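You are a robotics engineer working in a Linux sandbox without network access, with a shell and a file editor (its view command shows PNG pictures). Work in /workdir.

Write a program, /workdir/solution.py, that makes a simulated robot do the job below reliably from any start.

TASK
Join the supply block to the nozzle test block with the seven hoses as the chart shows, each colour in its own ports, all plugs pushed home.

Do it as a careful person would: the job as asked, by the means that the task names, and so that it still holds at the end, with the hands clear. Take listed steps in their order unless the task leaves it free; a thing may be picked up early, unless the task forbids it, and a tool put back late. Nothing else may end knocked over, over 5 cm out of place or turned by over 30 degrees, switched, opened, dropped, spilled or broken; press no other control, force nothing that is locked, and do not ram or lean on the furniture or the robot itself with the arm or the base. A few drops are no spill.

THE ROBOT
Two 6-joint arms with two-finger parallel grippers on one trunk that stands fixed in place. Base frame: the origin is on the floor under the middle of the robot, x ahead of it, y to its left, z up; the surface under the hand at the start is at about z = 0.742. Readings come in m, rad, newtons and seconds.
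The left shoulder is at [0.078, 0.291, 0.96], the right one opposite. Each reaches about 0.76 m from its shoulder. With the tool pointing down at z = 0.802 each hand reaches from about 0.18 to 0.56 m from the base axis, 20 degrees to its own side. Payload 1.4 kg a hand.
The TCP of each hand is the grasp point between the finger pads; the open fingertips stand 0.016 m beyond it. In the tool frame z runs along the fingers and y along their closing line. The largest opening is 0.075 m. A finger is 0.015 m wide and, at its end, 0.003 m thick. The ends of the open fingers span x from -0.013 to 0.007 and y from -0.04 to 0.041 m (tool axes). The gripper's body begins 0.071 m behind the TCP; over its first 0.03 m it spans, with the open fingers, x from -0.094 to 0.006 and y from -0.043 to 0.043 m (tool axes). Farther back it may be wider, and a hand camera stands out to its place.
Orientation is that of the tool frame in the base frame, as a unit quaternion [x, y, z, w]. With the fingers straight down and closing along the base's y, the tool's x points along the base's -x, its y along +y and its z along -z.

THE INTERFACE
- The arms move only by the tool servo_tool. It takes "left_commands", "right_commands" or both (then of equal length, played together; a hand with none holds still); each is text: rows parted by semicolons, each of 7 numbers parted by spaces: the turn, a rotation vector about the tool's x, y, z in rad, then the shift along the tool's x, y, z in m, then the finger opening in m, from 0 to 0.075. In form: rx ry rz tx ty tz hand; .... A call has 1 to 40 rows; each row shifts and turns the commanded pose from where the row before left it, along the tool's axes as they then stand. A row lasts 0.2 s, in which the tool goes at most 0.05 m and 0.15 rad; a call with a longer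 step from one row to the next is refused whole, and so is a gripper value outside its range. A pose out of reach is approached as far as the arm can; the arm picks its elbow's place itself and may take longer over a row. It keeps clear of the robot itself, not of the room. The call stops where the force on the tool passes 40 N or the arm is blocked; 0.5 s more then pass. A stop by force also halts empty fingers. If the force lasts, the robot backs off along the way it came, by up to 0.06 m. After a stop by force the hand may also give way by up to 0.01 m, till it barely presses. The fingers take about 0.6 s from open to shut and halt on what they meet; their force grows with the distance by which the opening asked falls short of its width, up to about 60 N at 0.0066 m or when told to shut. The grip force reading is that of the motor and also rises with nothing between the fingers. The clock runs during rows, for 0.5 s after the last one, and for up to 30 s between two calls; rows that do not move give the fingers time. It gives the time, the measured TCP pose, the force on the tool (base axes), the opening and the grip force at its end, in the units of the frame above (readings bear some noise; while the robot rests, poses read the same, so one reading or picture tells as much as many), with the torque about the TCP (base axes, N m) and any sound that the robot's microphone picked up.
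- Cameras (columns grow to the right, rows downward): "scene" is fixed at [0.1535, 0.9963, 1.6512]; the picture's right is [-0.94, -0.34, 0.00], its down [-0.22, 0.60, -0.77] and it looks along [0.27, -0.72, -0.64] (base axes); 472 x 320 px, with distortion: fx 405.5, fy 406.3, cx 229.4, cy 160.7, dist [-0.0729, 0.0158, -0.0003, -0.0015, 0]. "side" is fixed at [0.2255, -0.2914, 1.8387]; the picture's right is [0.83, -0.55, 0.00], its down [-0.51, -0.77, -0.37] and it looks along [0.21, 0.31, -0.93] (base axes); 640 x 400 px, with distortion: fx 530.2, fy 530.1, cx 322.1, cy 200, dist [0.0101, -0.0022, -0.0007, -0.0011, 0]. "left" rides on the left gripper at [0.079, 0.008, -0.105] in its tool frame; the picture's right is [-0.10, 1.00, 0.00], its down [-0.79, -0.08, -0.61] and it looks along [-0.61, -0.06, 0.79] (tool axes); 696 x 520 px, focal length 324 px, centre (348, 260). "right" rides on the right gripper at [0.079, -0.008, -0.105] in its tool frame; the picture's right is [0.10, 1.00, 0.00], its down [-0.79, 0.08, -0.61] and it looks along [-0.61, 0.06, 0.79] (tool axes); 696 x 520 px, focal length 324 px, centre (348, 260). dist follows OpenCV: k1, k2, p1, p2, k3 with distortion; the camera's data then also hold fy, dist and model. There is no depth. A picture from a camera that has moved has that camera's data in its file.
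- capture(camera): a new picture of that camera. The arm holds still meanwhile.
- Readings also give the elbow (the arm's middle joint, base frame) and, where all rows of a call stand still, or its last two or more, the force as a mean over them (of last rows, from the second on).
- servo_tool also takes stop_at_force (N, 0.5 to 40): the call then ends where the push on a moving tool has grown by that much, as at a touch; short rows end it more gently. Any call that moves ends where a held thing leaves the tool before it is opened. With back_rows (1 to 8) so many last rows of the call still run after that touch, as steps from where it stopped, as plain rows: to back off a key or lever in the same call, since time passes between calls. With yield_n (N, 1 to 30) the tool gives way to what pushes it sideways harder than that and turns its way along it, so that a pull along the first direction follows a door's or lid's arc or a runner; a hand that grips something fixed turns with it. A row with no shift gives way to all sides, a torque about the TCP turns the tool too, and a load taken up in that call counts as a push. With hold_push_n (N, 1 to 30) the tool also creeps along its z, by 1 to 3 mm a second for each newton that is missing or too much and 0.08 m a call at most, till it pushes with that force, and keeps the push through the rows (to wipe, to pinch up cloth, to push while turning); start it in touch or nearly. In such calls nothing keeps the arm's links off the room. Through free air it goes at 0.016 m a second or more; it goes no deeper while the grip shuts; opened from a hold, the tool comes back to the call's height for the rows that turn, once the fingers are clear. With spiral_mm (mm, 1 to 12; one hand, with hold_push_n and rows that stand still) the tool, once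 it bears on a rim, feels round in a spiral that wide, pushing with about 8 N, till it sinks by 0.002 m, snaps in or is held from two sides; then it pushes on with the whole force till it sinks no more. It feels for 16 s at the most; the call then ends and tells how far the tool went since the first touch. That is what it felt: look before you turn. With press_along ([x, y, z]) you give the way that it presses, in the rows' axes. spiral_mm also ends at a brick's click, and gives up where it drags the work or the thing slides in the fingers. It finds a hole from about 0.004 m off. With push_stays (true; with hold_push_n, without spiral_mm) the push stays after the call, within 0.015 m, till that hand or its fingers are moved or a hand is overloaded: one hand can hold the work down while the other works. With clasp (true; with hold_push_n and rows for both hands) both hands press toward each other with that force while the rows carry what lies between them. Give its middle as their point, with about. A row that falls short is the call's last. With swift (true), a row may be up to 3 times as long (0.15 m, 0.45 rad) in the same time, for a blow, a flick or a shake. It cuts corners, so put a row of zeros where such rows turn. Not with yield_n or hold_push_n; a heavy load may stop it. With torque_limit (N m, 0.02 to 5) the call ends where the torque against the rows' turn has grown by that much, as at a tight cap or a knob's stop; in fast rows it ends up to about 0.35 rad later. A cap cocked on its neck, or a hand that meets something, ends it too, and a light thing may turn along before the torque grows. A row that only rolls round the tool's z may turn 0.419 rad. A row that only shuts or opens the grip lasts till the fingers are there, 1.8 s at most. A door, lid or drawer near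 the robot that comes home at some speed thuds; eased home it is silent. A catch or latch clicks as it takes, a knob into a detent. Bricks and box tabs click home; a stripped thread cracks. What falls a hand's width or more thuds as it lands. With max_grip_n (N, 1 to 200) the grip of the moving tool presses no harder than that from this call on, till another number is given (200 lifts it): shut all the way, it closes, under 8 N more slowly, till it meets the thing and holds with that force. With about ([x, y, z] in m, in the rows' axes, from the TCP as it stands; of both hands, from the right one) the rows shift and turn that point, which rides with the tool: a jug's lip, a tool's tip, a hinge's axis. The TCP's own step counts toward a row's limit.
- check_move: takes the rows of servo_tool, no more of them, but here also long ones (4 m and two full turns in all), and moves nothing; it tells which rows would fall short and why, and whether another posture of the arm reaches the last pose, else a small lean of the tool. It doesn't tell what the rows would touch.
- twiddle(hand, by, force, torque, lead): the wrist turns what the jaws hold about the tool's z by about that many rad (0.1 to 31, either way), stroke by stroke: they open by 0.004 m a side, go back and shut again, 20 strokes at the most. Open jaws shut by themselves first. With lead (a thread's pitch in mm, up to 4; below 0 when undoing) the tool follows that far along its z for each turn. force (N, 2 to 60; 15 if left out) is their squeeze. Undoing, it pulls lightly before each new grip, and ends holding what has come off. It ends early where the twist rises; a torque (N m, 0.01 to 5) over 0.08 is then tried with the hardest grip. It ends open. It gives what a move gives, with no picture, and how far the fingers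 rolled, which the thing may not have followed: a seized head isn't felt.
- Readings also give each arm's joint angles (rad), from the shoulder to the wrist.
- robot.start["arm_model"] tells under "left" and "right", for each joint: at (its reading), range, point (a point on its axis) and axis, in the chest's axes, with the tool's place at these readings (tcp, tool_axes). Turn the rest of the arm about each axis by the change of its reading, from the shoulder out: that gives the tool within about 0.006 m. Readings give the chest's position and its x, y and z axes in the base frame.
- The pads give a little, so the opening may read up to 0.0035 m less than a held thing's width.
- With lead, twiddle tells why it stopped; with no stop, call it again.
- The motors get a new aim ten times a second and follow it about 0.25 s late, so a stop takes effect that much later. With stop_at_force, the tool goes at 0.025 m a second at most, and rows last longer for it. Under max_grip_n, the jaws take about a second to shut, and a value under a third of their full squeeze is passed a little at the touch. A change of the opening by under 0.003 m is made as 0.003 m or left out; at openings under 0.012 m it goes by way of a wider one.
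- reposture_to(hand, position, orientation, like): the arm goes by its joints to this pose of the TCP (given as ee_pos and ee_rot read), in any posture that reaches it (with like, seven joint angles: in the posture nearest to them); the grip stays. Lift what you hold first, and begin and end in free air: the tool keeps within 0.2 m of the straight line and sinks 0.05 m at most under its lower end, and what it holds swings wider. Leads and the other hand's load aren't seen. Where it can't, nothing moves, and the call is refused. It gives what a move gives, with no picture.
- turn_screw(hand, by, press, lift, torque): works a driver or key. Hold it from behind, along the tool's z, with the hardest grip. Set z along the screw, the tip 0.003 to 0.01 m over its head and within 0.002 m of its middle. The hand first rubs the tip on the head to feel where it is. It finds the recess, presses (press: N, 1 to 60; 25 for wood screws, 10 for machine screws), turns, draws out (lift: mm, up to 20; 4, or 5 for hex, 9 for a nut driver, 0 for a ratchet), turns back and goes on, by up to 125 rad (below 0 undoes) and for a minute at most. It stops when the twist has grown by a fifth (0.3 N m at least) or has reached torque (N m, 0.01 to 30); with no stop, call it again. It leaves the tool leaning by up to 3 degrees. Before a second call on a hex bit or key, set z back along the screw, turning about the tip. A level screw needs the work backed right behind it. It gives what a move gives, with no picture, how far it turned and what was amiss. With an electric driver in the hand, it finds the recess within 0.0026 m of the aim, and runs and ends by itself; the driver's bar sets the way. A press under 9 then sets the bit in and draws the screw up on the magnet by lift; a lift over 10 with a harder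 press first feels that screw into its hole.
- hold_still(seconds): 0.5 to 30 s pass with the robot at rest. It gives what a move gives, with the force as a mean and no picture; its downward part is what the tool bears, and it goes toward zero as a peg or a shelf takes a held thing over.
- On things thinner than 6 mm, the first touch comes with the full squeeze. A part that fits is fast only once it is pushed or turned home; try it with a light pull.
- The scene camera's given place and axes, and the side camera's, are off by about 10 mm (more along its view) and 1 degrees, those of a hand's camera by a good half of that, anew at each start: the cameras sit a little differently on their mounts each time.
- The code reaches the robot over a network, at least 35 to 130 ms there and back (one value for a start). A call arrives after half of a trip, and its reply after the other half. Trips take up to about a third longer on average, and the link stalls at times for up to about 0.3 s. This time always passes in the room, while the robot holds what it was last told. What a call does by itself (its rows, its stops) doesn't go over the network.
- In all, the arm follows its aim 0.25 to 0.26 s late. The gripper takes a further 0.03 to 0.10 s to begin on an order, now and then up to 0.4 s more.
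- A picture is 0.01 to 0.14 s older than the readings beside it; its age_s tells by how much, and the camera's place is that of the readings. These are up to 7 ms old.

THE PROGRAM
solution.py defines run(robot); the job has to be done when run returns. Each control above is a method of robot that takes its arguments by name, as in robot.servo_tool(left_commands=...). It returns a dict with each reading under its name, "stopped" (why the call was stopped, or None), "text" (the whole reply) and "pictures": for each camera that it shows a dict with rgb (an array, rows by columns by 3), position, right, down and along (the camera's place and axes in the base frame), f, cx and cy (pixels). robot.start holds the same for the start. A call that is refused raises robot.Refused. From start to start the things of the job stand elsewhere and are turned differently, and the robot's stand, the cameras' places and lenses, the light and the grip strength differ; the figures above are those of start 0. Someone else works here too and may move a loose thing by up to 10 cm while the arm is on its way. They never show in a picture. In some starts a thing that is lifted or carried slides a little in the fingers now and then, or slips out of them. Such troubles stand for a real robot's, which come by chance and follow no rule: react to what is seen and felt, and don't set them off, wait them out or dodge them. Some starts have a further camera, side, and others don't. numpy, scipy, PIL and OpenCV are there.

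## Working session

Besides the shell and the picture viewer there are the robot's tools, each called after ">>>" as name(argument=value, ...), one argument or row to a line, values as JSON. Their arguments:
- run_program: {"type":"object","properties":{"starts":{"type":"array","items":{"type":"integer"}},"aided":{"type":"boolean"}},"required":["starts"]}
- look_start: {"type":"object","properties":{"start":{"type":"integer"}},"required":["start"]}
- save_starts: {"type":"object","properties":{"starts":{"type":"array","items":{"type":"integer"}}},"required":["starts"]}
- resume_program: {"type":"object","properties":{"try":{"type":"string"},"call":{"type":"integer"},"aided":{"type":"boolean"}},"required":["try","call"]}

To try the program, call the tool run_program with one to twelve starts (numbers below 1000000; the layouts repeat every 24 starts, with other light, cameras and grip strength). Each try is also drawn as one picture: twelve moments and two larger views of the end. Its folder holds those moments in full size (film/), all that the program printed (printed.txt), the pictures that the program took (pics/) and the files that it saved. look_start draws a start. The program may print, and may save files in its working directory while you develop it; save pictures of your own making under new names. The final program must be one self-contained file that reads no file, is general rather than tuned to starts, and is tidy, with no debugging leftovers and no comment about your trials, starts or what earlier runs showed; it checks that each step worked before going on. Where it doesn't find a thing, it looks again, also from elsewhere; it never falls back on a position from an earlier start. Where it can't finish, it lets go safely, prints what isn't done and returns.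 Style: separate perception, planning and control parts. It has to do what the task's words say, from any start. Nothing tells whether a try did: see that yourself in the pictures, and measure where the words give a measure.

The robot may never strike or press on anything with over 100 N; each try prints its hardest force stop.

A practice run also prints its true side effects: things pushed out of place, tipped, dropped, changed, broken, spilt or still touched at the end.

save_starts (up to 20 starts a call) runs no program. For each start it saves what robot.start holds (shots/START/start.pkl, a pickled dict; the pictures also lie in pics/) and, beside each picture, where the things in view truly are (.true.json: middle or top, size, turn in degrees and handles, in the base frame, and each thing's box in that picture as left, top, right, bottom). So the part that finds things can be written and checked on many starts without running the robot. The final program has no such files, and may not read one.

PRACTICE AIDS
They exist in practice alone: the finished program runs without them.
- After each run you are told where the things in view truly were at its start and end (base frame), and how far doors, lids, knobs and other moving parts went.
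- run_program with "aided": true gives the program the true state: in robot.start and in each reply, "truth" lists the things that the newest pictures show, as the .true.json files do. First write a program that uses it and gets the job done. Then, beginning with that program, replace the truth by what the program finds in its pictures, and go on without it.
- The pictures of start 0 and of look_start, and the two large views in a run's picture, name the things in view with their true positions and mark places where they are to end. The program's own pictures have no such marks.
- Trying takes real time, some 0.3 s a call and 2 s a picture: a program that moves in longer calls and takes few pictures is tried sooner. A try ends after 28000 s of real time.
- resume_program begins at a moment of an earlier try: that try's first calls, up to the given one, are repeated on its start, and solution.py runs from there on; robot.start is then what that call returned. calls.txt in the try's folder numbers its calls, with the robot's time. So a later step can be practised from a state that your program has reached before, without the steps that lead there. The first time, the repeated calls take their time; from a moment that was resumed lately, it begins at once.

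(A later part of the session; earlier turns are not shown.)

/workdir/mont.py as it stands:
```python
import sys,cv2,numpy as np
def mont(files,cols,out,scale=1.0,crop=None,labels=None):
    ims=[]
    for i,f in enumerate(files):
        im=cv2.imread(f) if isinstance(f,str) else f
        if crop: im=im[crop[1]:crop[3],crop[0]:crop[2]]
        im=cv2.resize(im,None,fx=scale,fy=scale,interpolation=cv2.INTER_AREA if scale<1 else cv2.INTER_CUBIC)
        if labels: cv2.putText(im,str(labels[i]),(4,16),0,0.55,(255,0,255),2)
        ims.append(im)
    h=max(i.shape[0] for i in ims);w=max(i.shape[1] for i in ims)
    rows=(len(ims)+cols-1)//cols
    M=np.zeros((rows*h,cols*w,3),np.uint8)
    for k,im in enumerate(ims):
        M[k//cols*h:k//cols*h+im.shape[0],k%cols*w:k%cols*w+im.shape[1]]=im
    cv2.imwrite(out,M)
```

View /workdir/v/a.png

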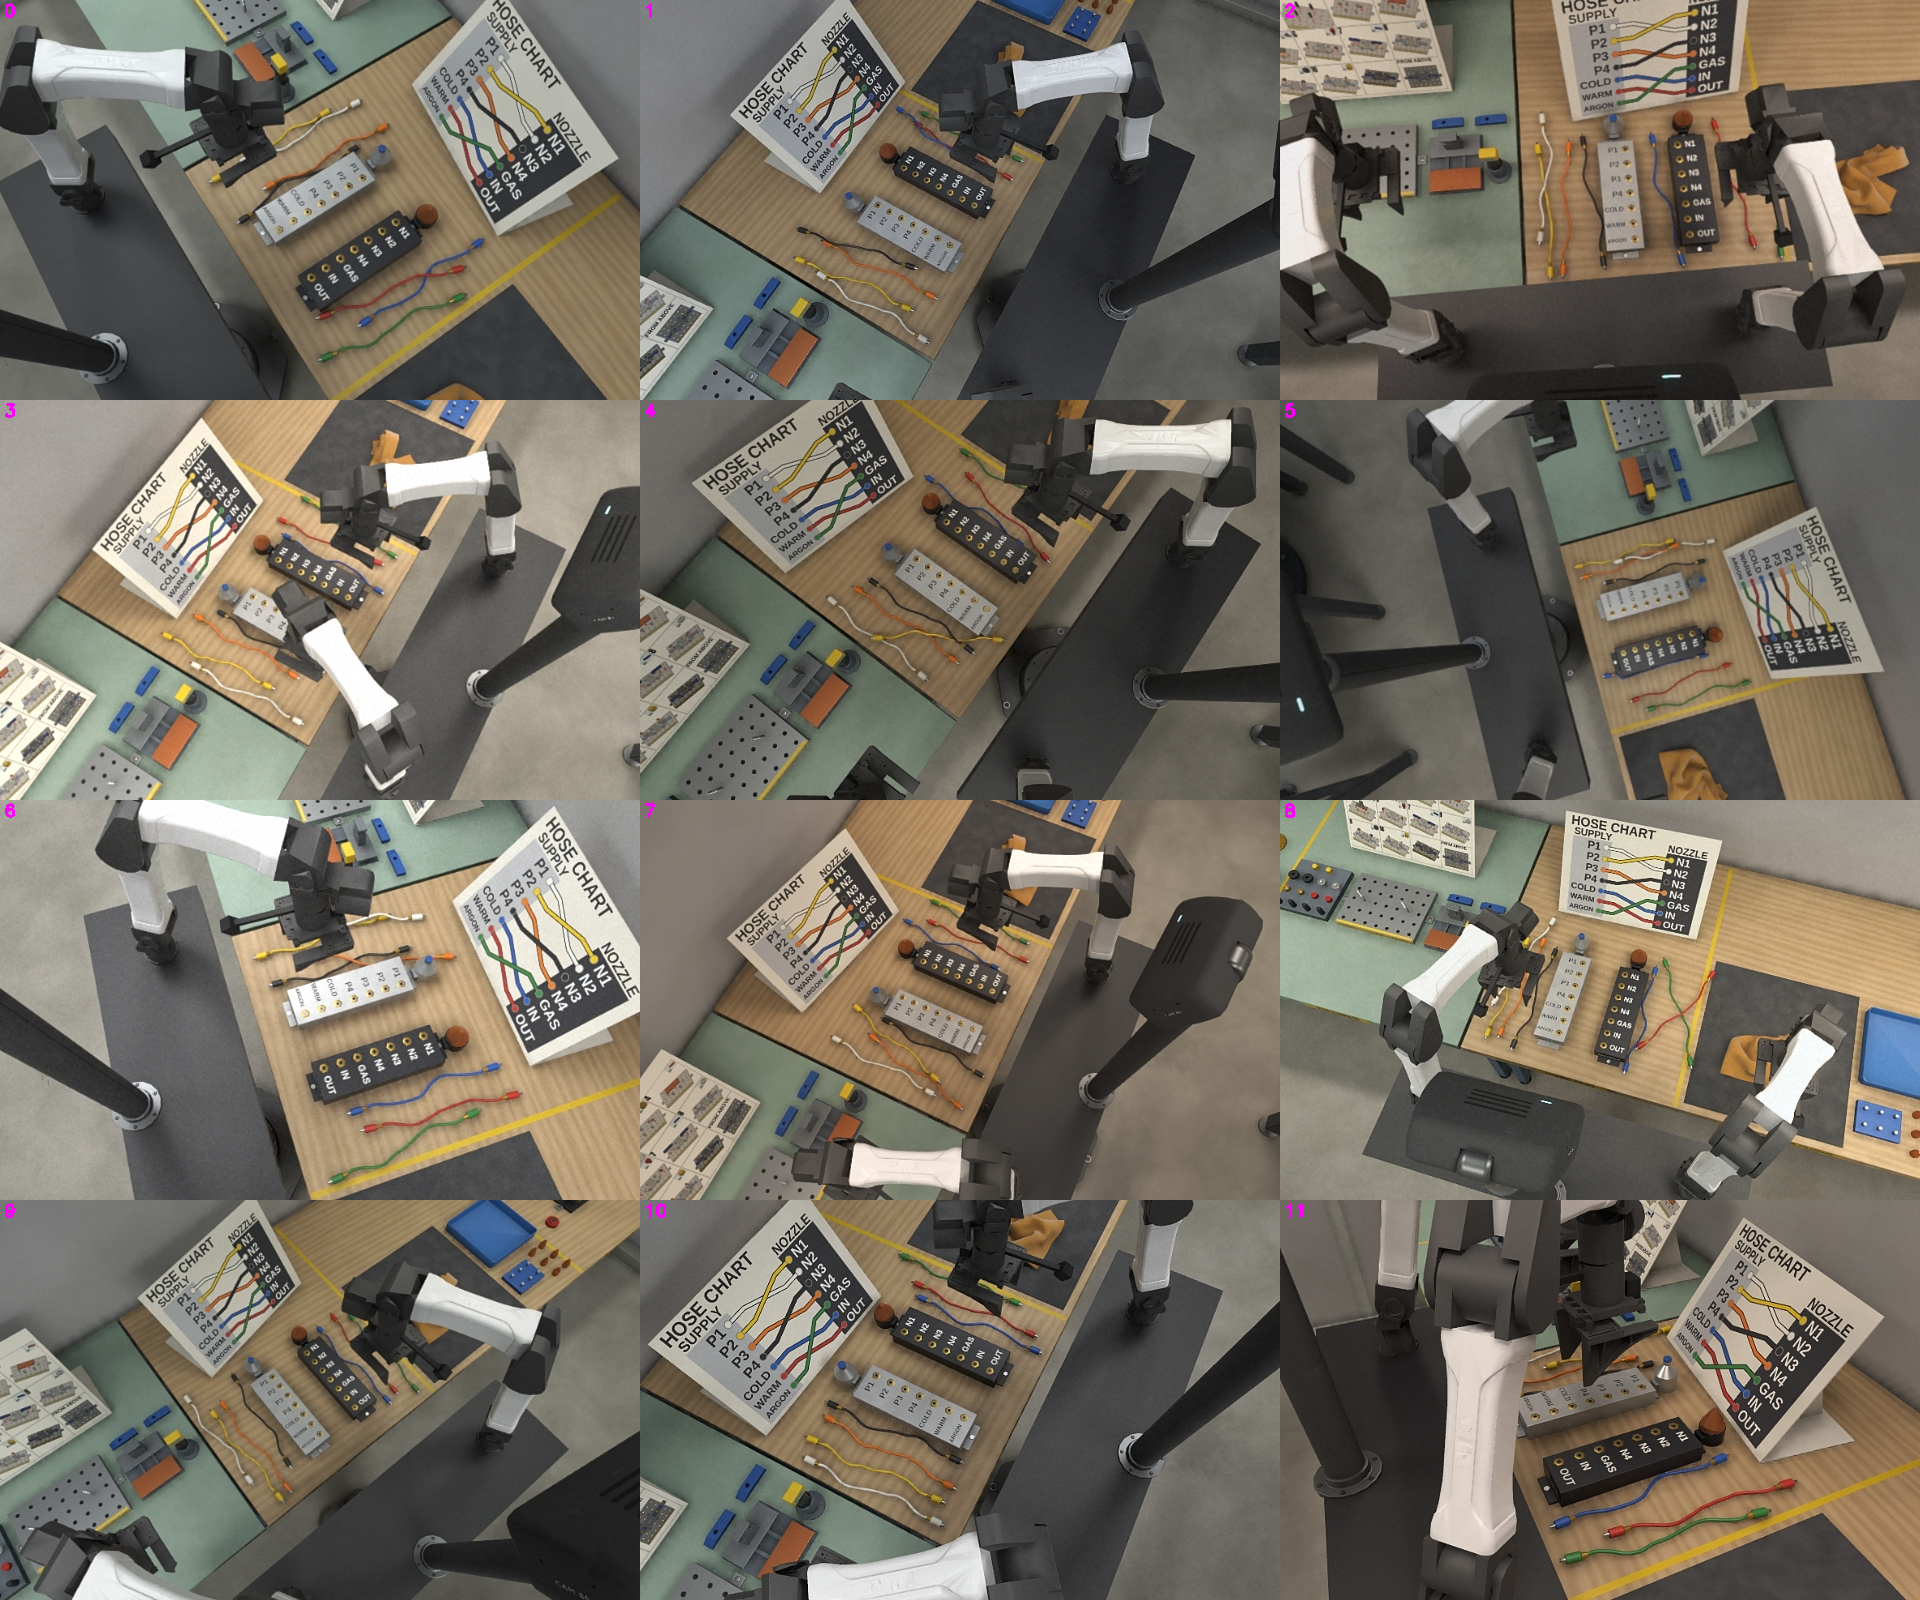

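View /workdir/v/b.png

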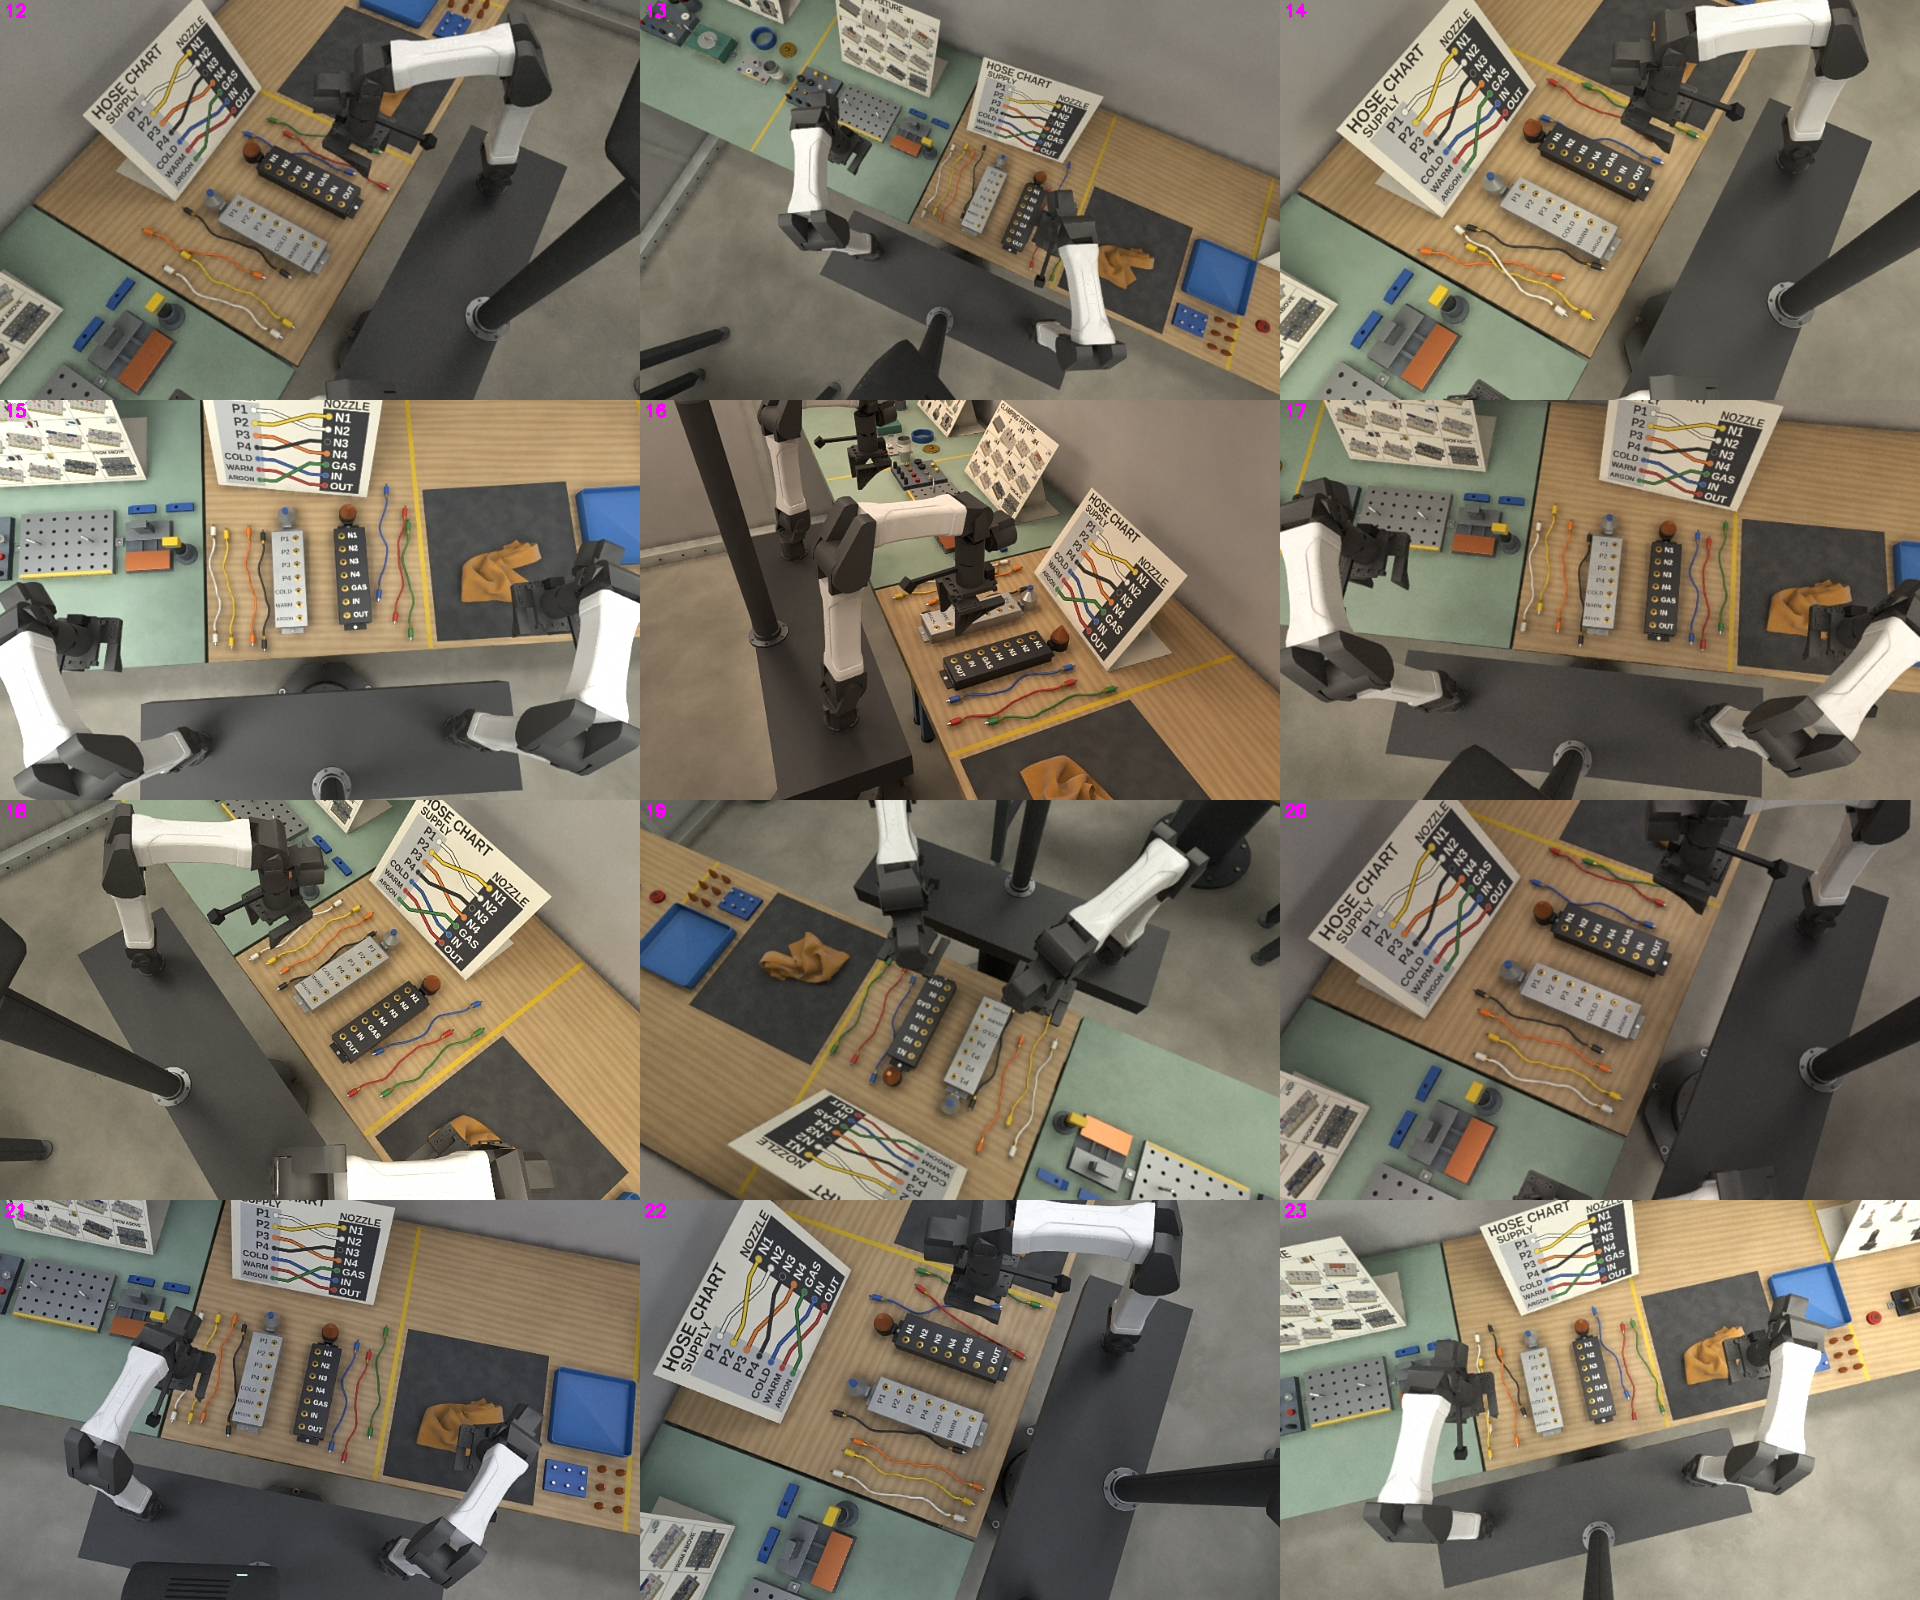

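View /workdir/v/c.png

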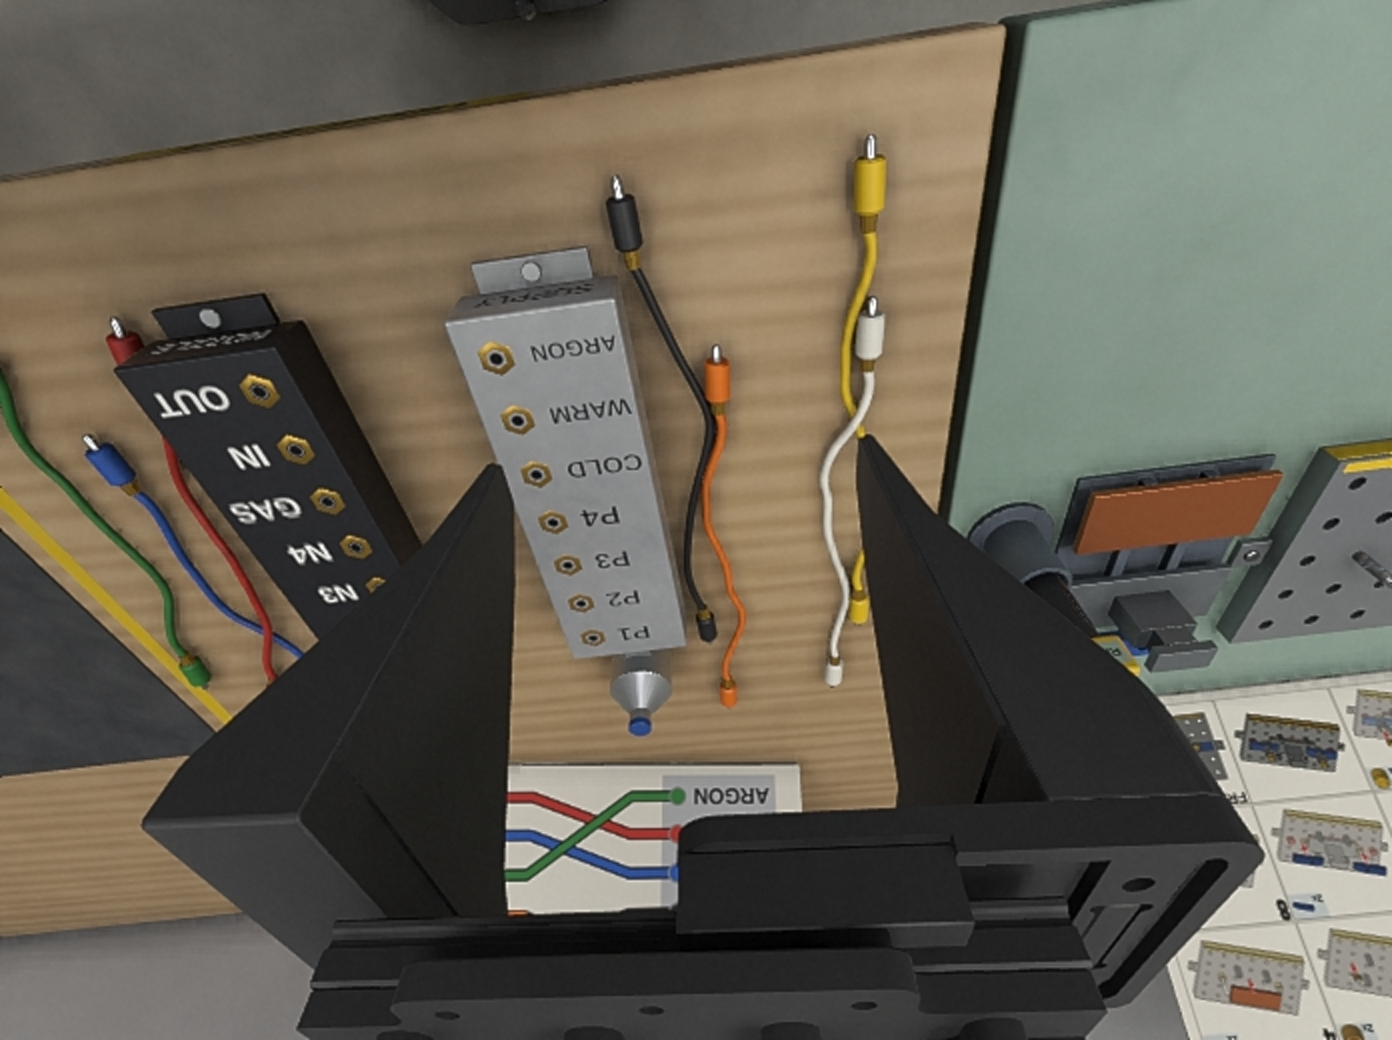

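```bash
cd /workdir; python3 -c "
import json,pickle
for s in range(24):
    t=json.load(open(f'shots/{s}/pics/000_side.true.json'))['things']
    d=pickle.load(open(f'shots/{s}/start.pkl','rb'))
    print(s,list(d['pictures']),d['left_ee_pos'],d['right_ee_pos'],d['chest position'],len(t),set(x['name'] for x in t if 'hose' not in x['name']))
    print('   ',' '.join('%s(%d,%d,%d|%d,%d)'%(x['name'][:3],*[1000*c for c in x['centre']],x['yaw'],x.get('tilt',0)) for x in t if 'plug' in x['name']))
"
python3 -c "
from mont import *
mont([f'shots/{i}/pics/000_scene.png' for i in range(12)],4,'v/a.png',labels=range(12))
mont([f'shots/{i}/pics/000_side.png' for i in (6,11,16,3)],2,'v/b.png',1.5)
"
```

```text
0 ['scene', 'right', 'left', 'side'] [0.2978, 0.1509, 0.9854] [0.2689, -0.4512, 0.983] [-0.0, 0.0001, 0.96] 16 set()
    whi(380,252,747|88,89) whi(676,235,747|87,90) yel(304,249,747|91,90) yel(600,254,747|91,90) ora(394,166,747|86,90) ora(690,145,747|86,90) bla(305,131,747|91,90) bla(601,136,747|91,90) blu(396,-199,747|90,90) blu(693,-198,747|90,90)
1 ['scene', 'right', 'left', 'side'] [0.2513, 0.4734, 0.9841] [0.3166, -0.106, 0.9847] [0.0001, -0.0001, 0.9601] 16 set()
    whi(298,281,747|89,90) whi(594,276,747|89,90) yel(369,239,747|96,90) yel(664,271,747|96,90) ora(335,184,747|93,90) ora(631,202,747|93,90) bla(416,148,747|101,90) bla(707,205,747|101,90) blu(394,-174,747|74,89) blu(686,-229,747|85,89)
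2 ['scene', 'right', 'left', 'side'] [0.3029, 0.3883, 0.9838] [0.2666, -0.2896, 0.9847] [0.0, 0.0001, 0.96] 16 set()
    whi(281,121,747|-102,92) whi(576,101,747|-86,91) yel(199,103,747|89,90) yel(496,115,748|112,84) ora(202,74,747|84,90) ora(496,41,747|84,90) bla(213,-18,747|95,90) bla(508,5,747|94,90) blu(202,-195,747|101,90) blu(497,-163,747|95,90)
3 ['scene', 'right', 'left', 'side'] [0.2906, 0.1593, 0.9857] [0.3114, -0.1208, 0.9851] [0.0001, 0.0, 0.9602] 16 set()
    whi(304,272,747|92,90) whi(600,283,747|92,90) yel(414,234,747|94,90) yel(710,255,747|94,90) ora(372,179,747|89,90) ora(668,172,747|89,90) bla(326,133,747|90,90) bla(623,132,747|90,90) blu(295,-136,747|86,90) blu(591,-150,747|87,90)
4 ['scene', 'right', 'left', 'side'] [0.2578, 0.4708, 1.0185] [0.3092, -0.1274, 0.9849] [0.0002, 0.0, 0.9599] 16 set()
    whi(383,279,747|87,90) whi(679,266,747|87,90) yel(287,97,747|-58,92) yel(528,271,752|-51,95) ora(348,202,747|88,90) ora(644,205,747|93,90) bla(330,159,748|90,87) bla(627,166,747|93,90) blu(388,-141,747|84,90) blu(684,-147,747|93,90)
5 ['scene', 'right', 'left', 'side'] [0.271, 0.4516, 1.0129] [0.2524, -0.4756, 0.9829] [0.0001, 0.0001, 0.9597] 16 set()
    whi(417,161,748|91,86) whi(714,144,747|87,90) yel(293,179,747|90,90) yel(590,179,747|90,90) ora(304,141,747|92,90) ora(600,159,753|95,93) bla(371,105,747|87,90) bla(667,91,747|87,90) blu(288,-172,747|82,91) blu(585,-192,747|84,90)
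6 ['scene', 'right', 'left', 'side'] [0.2985, 0.1526, 0.9851] [0.2812, -0.4332, 0.9828] [0.0001, 0.0002, 0.9599] 16 set()
    whi(334,325,747|78,90) whi(624,265,747|78,90) yel(253,283,747|92,90) yel(549,291,747|92,90) ora(367,238,747|75,87) ora(650,148,747|71,90) bla(267,206,747|88,90) bla(564,197,747|88,90) blu(338,-114,747|89,90) blu(634,-118,747|89,90)
7 ['scene', 'right', 'left', 'side'] [0.2881, 0.4228, 0.9831] [0.3186, -0.2289, 0.9856] [0.0001, 0.0, 0.9599] 16 set()
    whi(335,157,747|86,90) whi(631,136,747|86,90) yel(340,116,747|74,90) yel(625,32,747|73,90) ora(254,157,747|77,90) ora(542,88,747|77,90) bla(239,57,747|85,90) bla(534,30,747|85,90) blu(330,-251,747|85,90) blu(625,-278,747|85,90)
8 ['scene', 'right', 'left', 'side'] [0.3371, 0.2043, 0.9855] [0.2817, -0.4284, 0.9826] [0.0, 0.0001, 0.9601] 16 set()
    whi(401,313,748|76,87) whi(689,239,747|77,90) yel(307,299,747|88,90) yel(604,291,747|88,90) ora(319,265,747|86,90) ora(615,245,747|86,90) bla(297,220,747|86,90) bla(593,201,747|86,90) blu(319,-88,747|90,90) blu(615,-94,747|89,90)
9 ['scene', 'right', 'left', 'side'] [0.2696, 0.4536, 1.025] [0.2979, -0.1635, 1.0293] [0.0, -0.0, 0.9598] 16 set()
    whi(378,227,747|91,90) whi(674,233,747|91,90) yel(292,191,747|92,90) yel(588,200,747|92,90) ora(299,160,747|90,90) ora(595,162,747|90,90) bla(351,119,747|84,90) bla(646,90,747|84,90) blu(320,-213,747|91,90) blu(616,-206,747|91,90)
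10 ['scene', 'right', 'left', 'side'] [0.2535, 0.4725, 0.9844] [0.3082, -0.1281, 0.9846] [-0.0001, -0.0, 0.9599] 16 set()
    whi(255,273,747|92,90) whi(551,281,747|92,90) yel(275,232,747|92,90) yel(572,241,747|92,90) ora(268,196,747|88,90) ora(564,184,747|88,90) bla(280,140,747|92,90) bla(577,153,747|92,90) blu(237,-174,747|89,90) blu(533,-178,747|89,90)
11 ['scene', 'right', 'left', 'side'] [0.338, 0.2136, 0.9852] [0.272, -0.0352, 0.9847] [0.0001, -0.0, 0.9601] 16 set()
    whi(214,335,747|90,90) whi(510,335,747|90,90) yel(344,282,747|95,90) yel(639,311,747|95,90) ora(214,266,747|85,90) ora(509,239,747|85,90) bla(237,211,747|89,90) bla(534,204,747|89,90) blu(220,-114,747|93,90) blu(516,-97,747|93,90)
12 ['scene', 'right', 'left', 'side'] [0.2652, 0.4615, 0.9831] [0.2978, -0.1489, 0.9847] [0.0003, -0.0001, 0.9599] 16 set()
    whi(327,225,747|90,90) whi(623,226,747|90,90) yel(315,192,747|87,90) yel(612,178,747|88,90) ora(435,132,747|98,90) ora(728,174,747|98,90) bla(384,98,747|87,90) bla(680,81,747|87,90) blu(386,-222,747|99,90) blu(682,-188,747|97,90)
13 ['scene', 'right', 'left', 'side'] [0.2709, 0.4521, 1.0258] [0.2875, -0.1704, 1.017] [-0.0001, 0.0, 0.96] 16 set()
    whi(263,225,747|92,90) whi(559,234,747|92,90) yel(290,187,747|90,90) yel(587,186,747|90,90) ora(274,154,747|89,90) ora(570,149,747|89,90) bla(316,80,747|97,90) bla(610,116,747|97,90) blu(396,-301,747|111,90) blu(683,-230,747|97,90)
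14 ['scene', 'right', 'left', 'side'] [0.2666, 0.4548, 0.9821] [0.2926, -0.1616, 0.985] [-0.0001, 0.0001, 0.96] 16 set()
    whi(352,205,747|-97,90) whi(645,159,747|-102,90) yel(300,186,747|86,90) yel(597,180,748|91,86) ora(397,145,747|106,90) ora(680,235,747|110,90) bla(333,83,747|101,90) bla(623,141,747|101,90) blu(335,-219,747|95,90) blu(631,-192,747|95,90)
15 ['scene', 'right', 'left', 'side'] [0.2491, 0.4741, 0.9822] [0.2677, -0.4507, 0.9824] [-0.0001, -0.0, 0.96] 16 set()
    whi(314,285,747|90,90) whi(610,285,747|90,90) yel(302,243,747|91,90) yel(598,249,747|91,90) ora(307,187,747|90,90) ora(603,188,747|90,90) bla(290,156,747|89,90) bla(587,149,747|89,90) blu(407,-160,747|81,90) blu(701,-204,747|84,90)
16 ['scene', 'right', 'left', 'side'] [0.2823, 0.4324, 0.9829] [0.3187, -0.233, 0.9849] [0.0002, -0.0001, 0.96] 16 set()
    whi(358,180,747|90,90) whi(655,181,747|90,90) yel(305,146,747|91,90) yel(602,149,747|91,90) ora(386,85,747|100,90) ora(678,136,747|100,90) bla(355,48,747|89,90) bla(651,42,747|89,90) blu(317,-257,747|87,90) blu(613,-271,747|87,90)
17 ['scene', 'right', 'left', 'side'] [0.2862, 0.4261, 1.0179] [0.2275, -0.493, 1.018] [0.0001, -0.0, 0.96] 16 set()
    whi(264,185,747|90,90) whi(560,185,747|90,90) yel(323,148,747|90,90) yel(620,145,747|90,90) ora(277,89,747|91,90) ora(573,93,747|91,90) bla(244,23,747|92,90) bla(540,34,747|92,90) blu(282,-278,747|90,90) blu(578,-279,747|90,90)
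18 ['scene', 'right', 'left', 'side'] [0.3082, 0.1313, 0.9852] [0.2522, -0.4727, 0.985] [-0.0002, 0.0001, 0.9599] 16 set()
    whi(296,222,747|91,90) whi(592,226,747|91,90) yel(328,183,747|89,90) yel(624,178,747|89,90) ora(342,136,747|90,90) ora(639,137,747|90,90) bla(310,100,747|87,90) bla(606,83,747|87,90) blu(409,-199,747|80,90) blu(701,-251,747|80,90)
19 ['scene', 'right', 'left', 'side'] [0.2907, 0.1639, 0.985] [0.3121, -0.1161, 0.9847] [-0.0, -0.0, 0.9601] 16 set()
    whi(322,267,747|90,90) whi(618,266,747|90,90) yel(260,229,747|90,90) yel(556,230,747|90,90) ora(347,181,747|91,90) ora(643,188,747|91,90) bla(260,128,747|90,90) bla(557,128,747|90,90) blu(313,-175,747|97,90) blu(608,-136,747|98,90)
20 ['scene', 'right', 'left', 'side'] [0.272, 0.4494, 0.9833] [0.2837, -0.176, 1.0282] [-0.0002, 0.0001, 0.9602] 16 set()
    whi(312,223,747|91,90) whi(608,231,747|91,90) yel(307,191,747|88,90) yel(603,181,747|88,90) ora(351,146,747|88,90) ora(647,137,747|88,90) bla(384,113,747|87,90) bla(680,100,747|87,90) blu(395,-217,747|91,90) blu(691,-214,747|91,90)
21 ['scene', 'right', 'left', 'side'] [0.3335, 0.2524, 0.9848] [0.2866, -0.4302, 0.9838] [0.0002, 0.0001, 0.96] 16 set()
    whi(314,335,747|90,90) whi(610,335,747|90,90) yel(319,289,747|89,90) yel(616,286,747|89,90) ora(328,256,747|87,90) ora(624,239,747|87,90) bla(306,179,747|100,90) bla(602,205,747|93,90) blu(319,-106,747|87,90) blu(615,-121,747|87,90)
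22 ['scene', 'right', 'left', 'side'] [0.2828, 0.4292, 0.9839] [0.3184, -0.2326, 1.0187] [0.0001, 0.0002, 0.96] 16 set()
    whi(254,178,747|91,90) whi(550,181,747|91,90) yel(248,137,747|88,90) yel(544,128,747|88,90) ora(238,99,747|90,90) ora(535,97,747|90,90) bla(310,35,747|93,90) bla(606,52,747|93,90) blu(347,-329,747|115,90) blu(631,-252,747|96,90)
23 ['scene', 'right', 'left', 'side'] [0.3328, 0.2142, 0.9851] [0.2752, -0.4466, 1.0144] [0.0001, 0.0, 0.96] 16 set()
    whi(331,268,747|87,90) whi(627,252,747|87,90) yel(251,283,747|85,90) yel(546,257,747|85,90) ora(271,193,747|88,90) ora(568,190,748|91,87) bla(357,154,747|100,90) bla(650,205,747|100,90) blu(338,-182,747|98,90) blu(632,-143,747|98,90)
```

View /workdir/v/a.png

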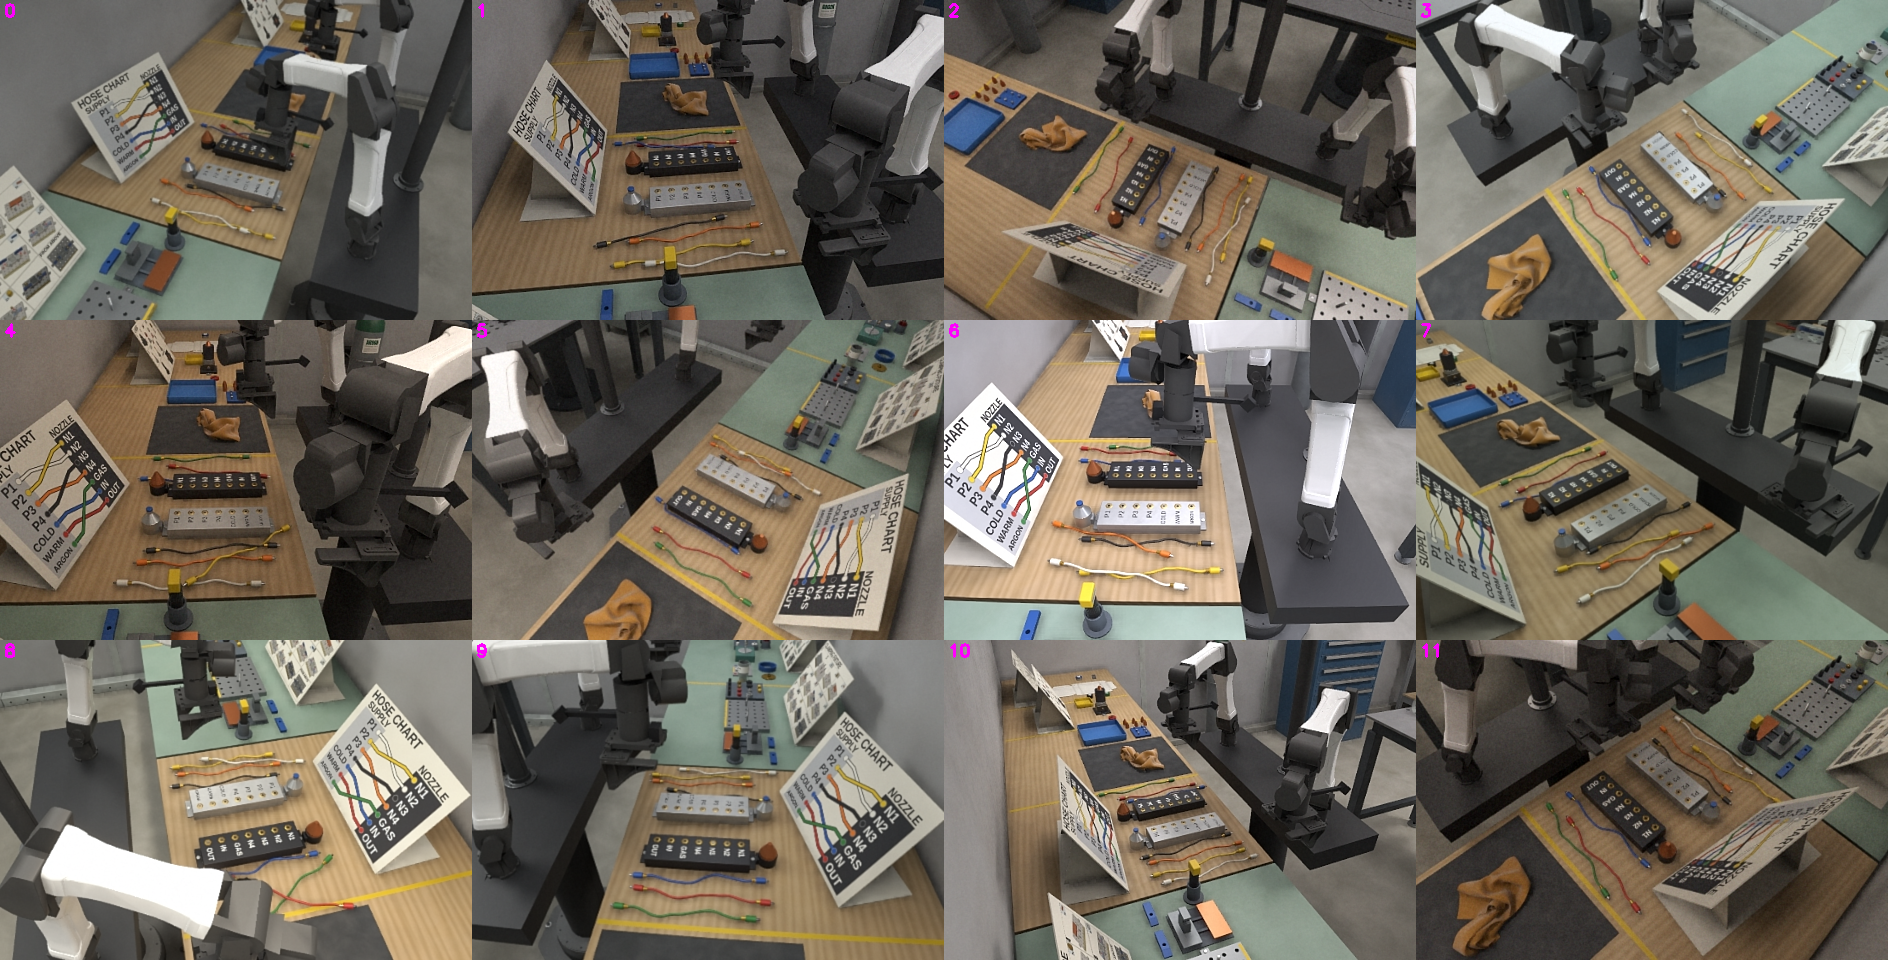

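```bash
cd /workdir; cat > solution.py <<'E'
import numpy as np, time, os
from scipy.spatial.transform import Rotation as Rot
def run(robot):
    print(robot.start.get('truth'))
    t=time.time()
    r=robot.servo_tool(left_commands="0 0 0 0 0 0.02 0.075; 0 0 0 0 0 0.02 0.075")
    print(time.time()-t, r.keys(), r['pictures'].keys()); print(r['text']); t=time.time()
    r=robot.capture(camera='left')
    print(time.time()-t, r.keys(), r['pictures'].keys()); print(r['text']); t=time.time()
    print({k:v for k,v in r['pictures']['left'].items() if k!='rgb'})
    print(r.get('truth'))
    r=robot.check_move(left_commands="0 0.8 0 0 0 0.02 0.075; 0 0 0 0 0 0.02 0.075")
    print(time.time()-t, r); t=time.time()
    r=robot.check_move(left_commands="0 -0.8 0 0 0 0.02 0.075; 0 0 0 0 0 0.02 0.075")
    print(time.time()-t, r); t=time.time()
    r=robot.hold_still(seconds=1)
    print(time.time()-t, r.keys(), r['pictures'].keys()); print(r['text']); t=time.time()
    r=robot.servo_tool(left_commands=";".join(["0 0 0 -0.01 0 0 0.02"]*10),right_commands=";".join(["0 0 0 -0.01 0.03 0 0.0"]*10))
    print(time.time()-t, r.keys(), r['pictures'].keys()); print(r['text']); t=time.time()
    for i in range(6):
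        r=robot.servo_tool(left_commands="0 0 0 0 0 0 0.014")
        print(time.time()-t, r['t'], r['left_ee_pos'], r['left_wrist_force']); t=time.time()
    for i in range(12):
        r=robot.servo_tool(left_commands="0 0 0 0.001 0 0 0.014")
        print(time.time()-t, r['t'],r['left_ee_pos'], r['left_wrist_force']); t=time.time()
    r=robot.capture(camera='left')
    r=robot.capture(camera='right')
    r=robot.capture(camera='side')
E
```

```text
(no output)
```

>>> run_program(
  starts=[0],
  aided=true,
)

```text
start 0: the program ran to its end; ended at 21 s after 27 calls; force stops 0; side effects: none; picture: runs/003_start0/film.png
truly, at the start (base frame, m): white hose middle [0.526, 0.238, 0.745]; white hose plug middle [0.38, 0.252, 0.747], turned 88.0 degrees; white hose plug middle [0.676, 0.235, 0.747], turned 87.0 degrees; yellow hose middle [0.452, 0.251, 0.744]; yellow hose plug middle [0.304, 0.249, 0.747], turned 91.0 degrees; yellow hose plug middle [0.6, 0.254, 0.747], turned 91.0 degrees; orange hose middle [0.542, 0.156, 0.744]; orange hose plug middle [0.394, 0.166, 0.747], turned 86.0 degrees; orange hose plug middle [0.69, 0.145, 0.747], turned 86.0 degrees; black hose middle [0.452, 0.142, 0.744]; black hose plug middle [0.305, 0.131, 0.747], turned 91.0 degrees; black hose plug middle [0.601, 0.136, 0.747], turned 91.0 degrees; blue hose middle [0.545, -0.198, 0.744]; blue hose plug middle [0.396, -0.199, 0.747], turned 90.0 degrees; blue hose plug middle [0.693, -0.198, 0.747], turned 90.0 degrees; red hose middle [0.479, -0.177, 0.747]
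truly, at the end (base frame, m): white hose middle [0.526, 0.238, 0.745]; white hose plug middle [0.38, 0.252, 0.747], turned 88.0 degrees; white hose plug middle [0.676, 0.235, 0.747], turned 87.0 degrees; yellow hose middle [0.452, 0.251, 0.744]; yellow hose plug middle [0.304, 0.249, 0.747], turned 91.0 degrees; yellow hose plug middle [0.6, 0.254, 0.747], turned 91.0 degrees; orange hose middle [0.542, 0.156, 0.744]; orange hose plug middle [0.394, 0.166, 0.747], turned 86.0 degrees; orange hose plug middle [0.69, 0.145, 0.747], turned 86.0 degrees; black hose middle [0.452, 0.142, 0.744]; black hose plug middle [0.305, 0.131, 0.747], turned 91.0 degrees; black hose plug middle [0.601, 0.136, 0.747], turned 91.0 degrees; blue hose middle [0.545, -0.198, 0.744]; blue hose plug middle [0.396, -0.199, 0.747], turned 90.0 degrees; blue hose plug middle [0.693, -0.198, 0.747], turned 90.0 degrees; red hose middle [0.479, -0.177, 0.747]
, 'left_ee_pos', 'left_ee_rot', 'left_wrist_force', 'left_wrist_torque', 'left_grip_width', 'left_grasp_force', 'left_joint angles', 'left_elbow', 'right_ee_pos', 'right_ee_rot', 'right_wrist_force', 'right_wrist_torque', 'right_grip_width', 'right_grasp_force', 'right_joint angles', 'right_elbow', "left joints allow a turn about the tool's z of", "right joints allow a turn about the tool's z of", 'chest position', 'chest axes', 'truth', 'pictures']) dict_keys([])
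t: 5.7
left_ee_pos: [0.3967, 0.1498, 0.9463]
left_ee_rot: [0.0, 1.0, -0.003, 0.004]
left_wrist_force: [-7.2, 2.4, -3.1]
left_wrist_torque: [-0.04, -0.06, -0.01]
left_grip_width: 0.0203
left_grasp_force: 0.1
left_joint angles: [0.375, 0.536, 0.0, 1.276, 1.319, 1.569, 0.374]
left_elbow: [0.204, 0.2431, 1.1869]
right_ee_pos: [0.3704, -0.1498, 0.9787]
right_ee_rot: [0.0, 1.0, -0.002, -0.002]
right_wrist_force: [-2.2, -1.6, -0.9]
right_wrist_torque: [0.05, 0.0, 0.01]
right_grip_width: 0.0
right_grasp_force: 46.1
right_joint angles: [0.401, 0.45, 0.0, 1.276, 1.419, 1.573, 0.401]
right_elbow: [0.1839, -0.247, 1.1979]
left joints allow a turn about the tool's z of: [2.443, -1.745]
right joints allow a turn about the tool's z of: [1.571, -2.618]
chest position: [-0.0, 0.0001, 0.96]
chest axes: [[1.0, 0.0, 0.0], [0.0, 1.0, 0.0], [0.0, 0.0, 1.0]]
1.1364407539367676 6.5 [0.3978, 0.1506, 0.9465] [-1.7, 0.3, -1.0]
0.6595058441162109 7.3 [0.3978, 0.1506, 0.9465] [-2.1, 0.7, -0.4]
0.6836175918579102 8.1 [0.3978, 0.1506, 0.9465] [-1.6, 1.3, 0.4]
0.647148847579956 8.9 [0.3978, 0.1506, 0.9465] [-0.1, 0.2, -0.2]
0.6549351215362549 9.7 [0.3978, 0.1506, 0.9465] [-1.5, -0.8, -0.1]
0.6152515411376953 10.5 [0.3978, 0.1506, 0.9465] [-1.5, 0.2, -1.3]
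0.5044608116149902 11.3 [0.3978, 0.1506, 0.9464] [-1.3, 0.8, 0.4]
0.9799900054931641 12.1 [0.3971, 0.1504, 0.9458] [1.1, -0.5, 1.0]
0.5550041198730469 13.0 [0.3962, 0.1515, 0.9451] [5.6, -2.5, 2.3]
0.552947998046875 13.8 [0.394, 0.1511, 0.9435] [2.9, -1.3, 1.0]
0.7161200046539307 14.6 [0.393, 0.1516, 0.9433] [2.7, -0.8, 0.8]
0.7254810333251953 15.4 [0.3923, 0.1517, 0.9435] [1.7, -0.4, 0.4]
0.5282437801361084 16.2 [0.3907, 0.1518, 0.9436] [4.3, -1.7, 0.2]
0.48603200912475586 17.0 [0.3899, 0.152, 0.9438] [3.6, -1.4, -0.6]
0.9928429126739502 17.8 [0.3888, 0.152, 0.9441] [3.1, -0.6, 1.1]
0.5009341239929199 18.6 [0.388, 0.1525, 0.9432] [2.5, 0.0, 0.6]
0.5178694725036621 19.4 [0.3866, 0.1518, 0.9435] [-0.8, 0.8, -1.3]
0.5258183479309082 20.2 [0.3865, 0.152, 0.9438] [3.1, -0.3, 0.3]
```

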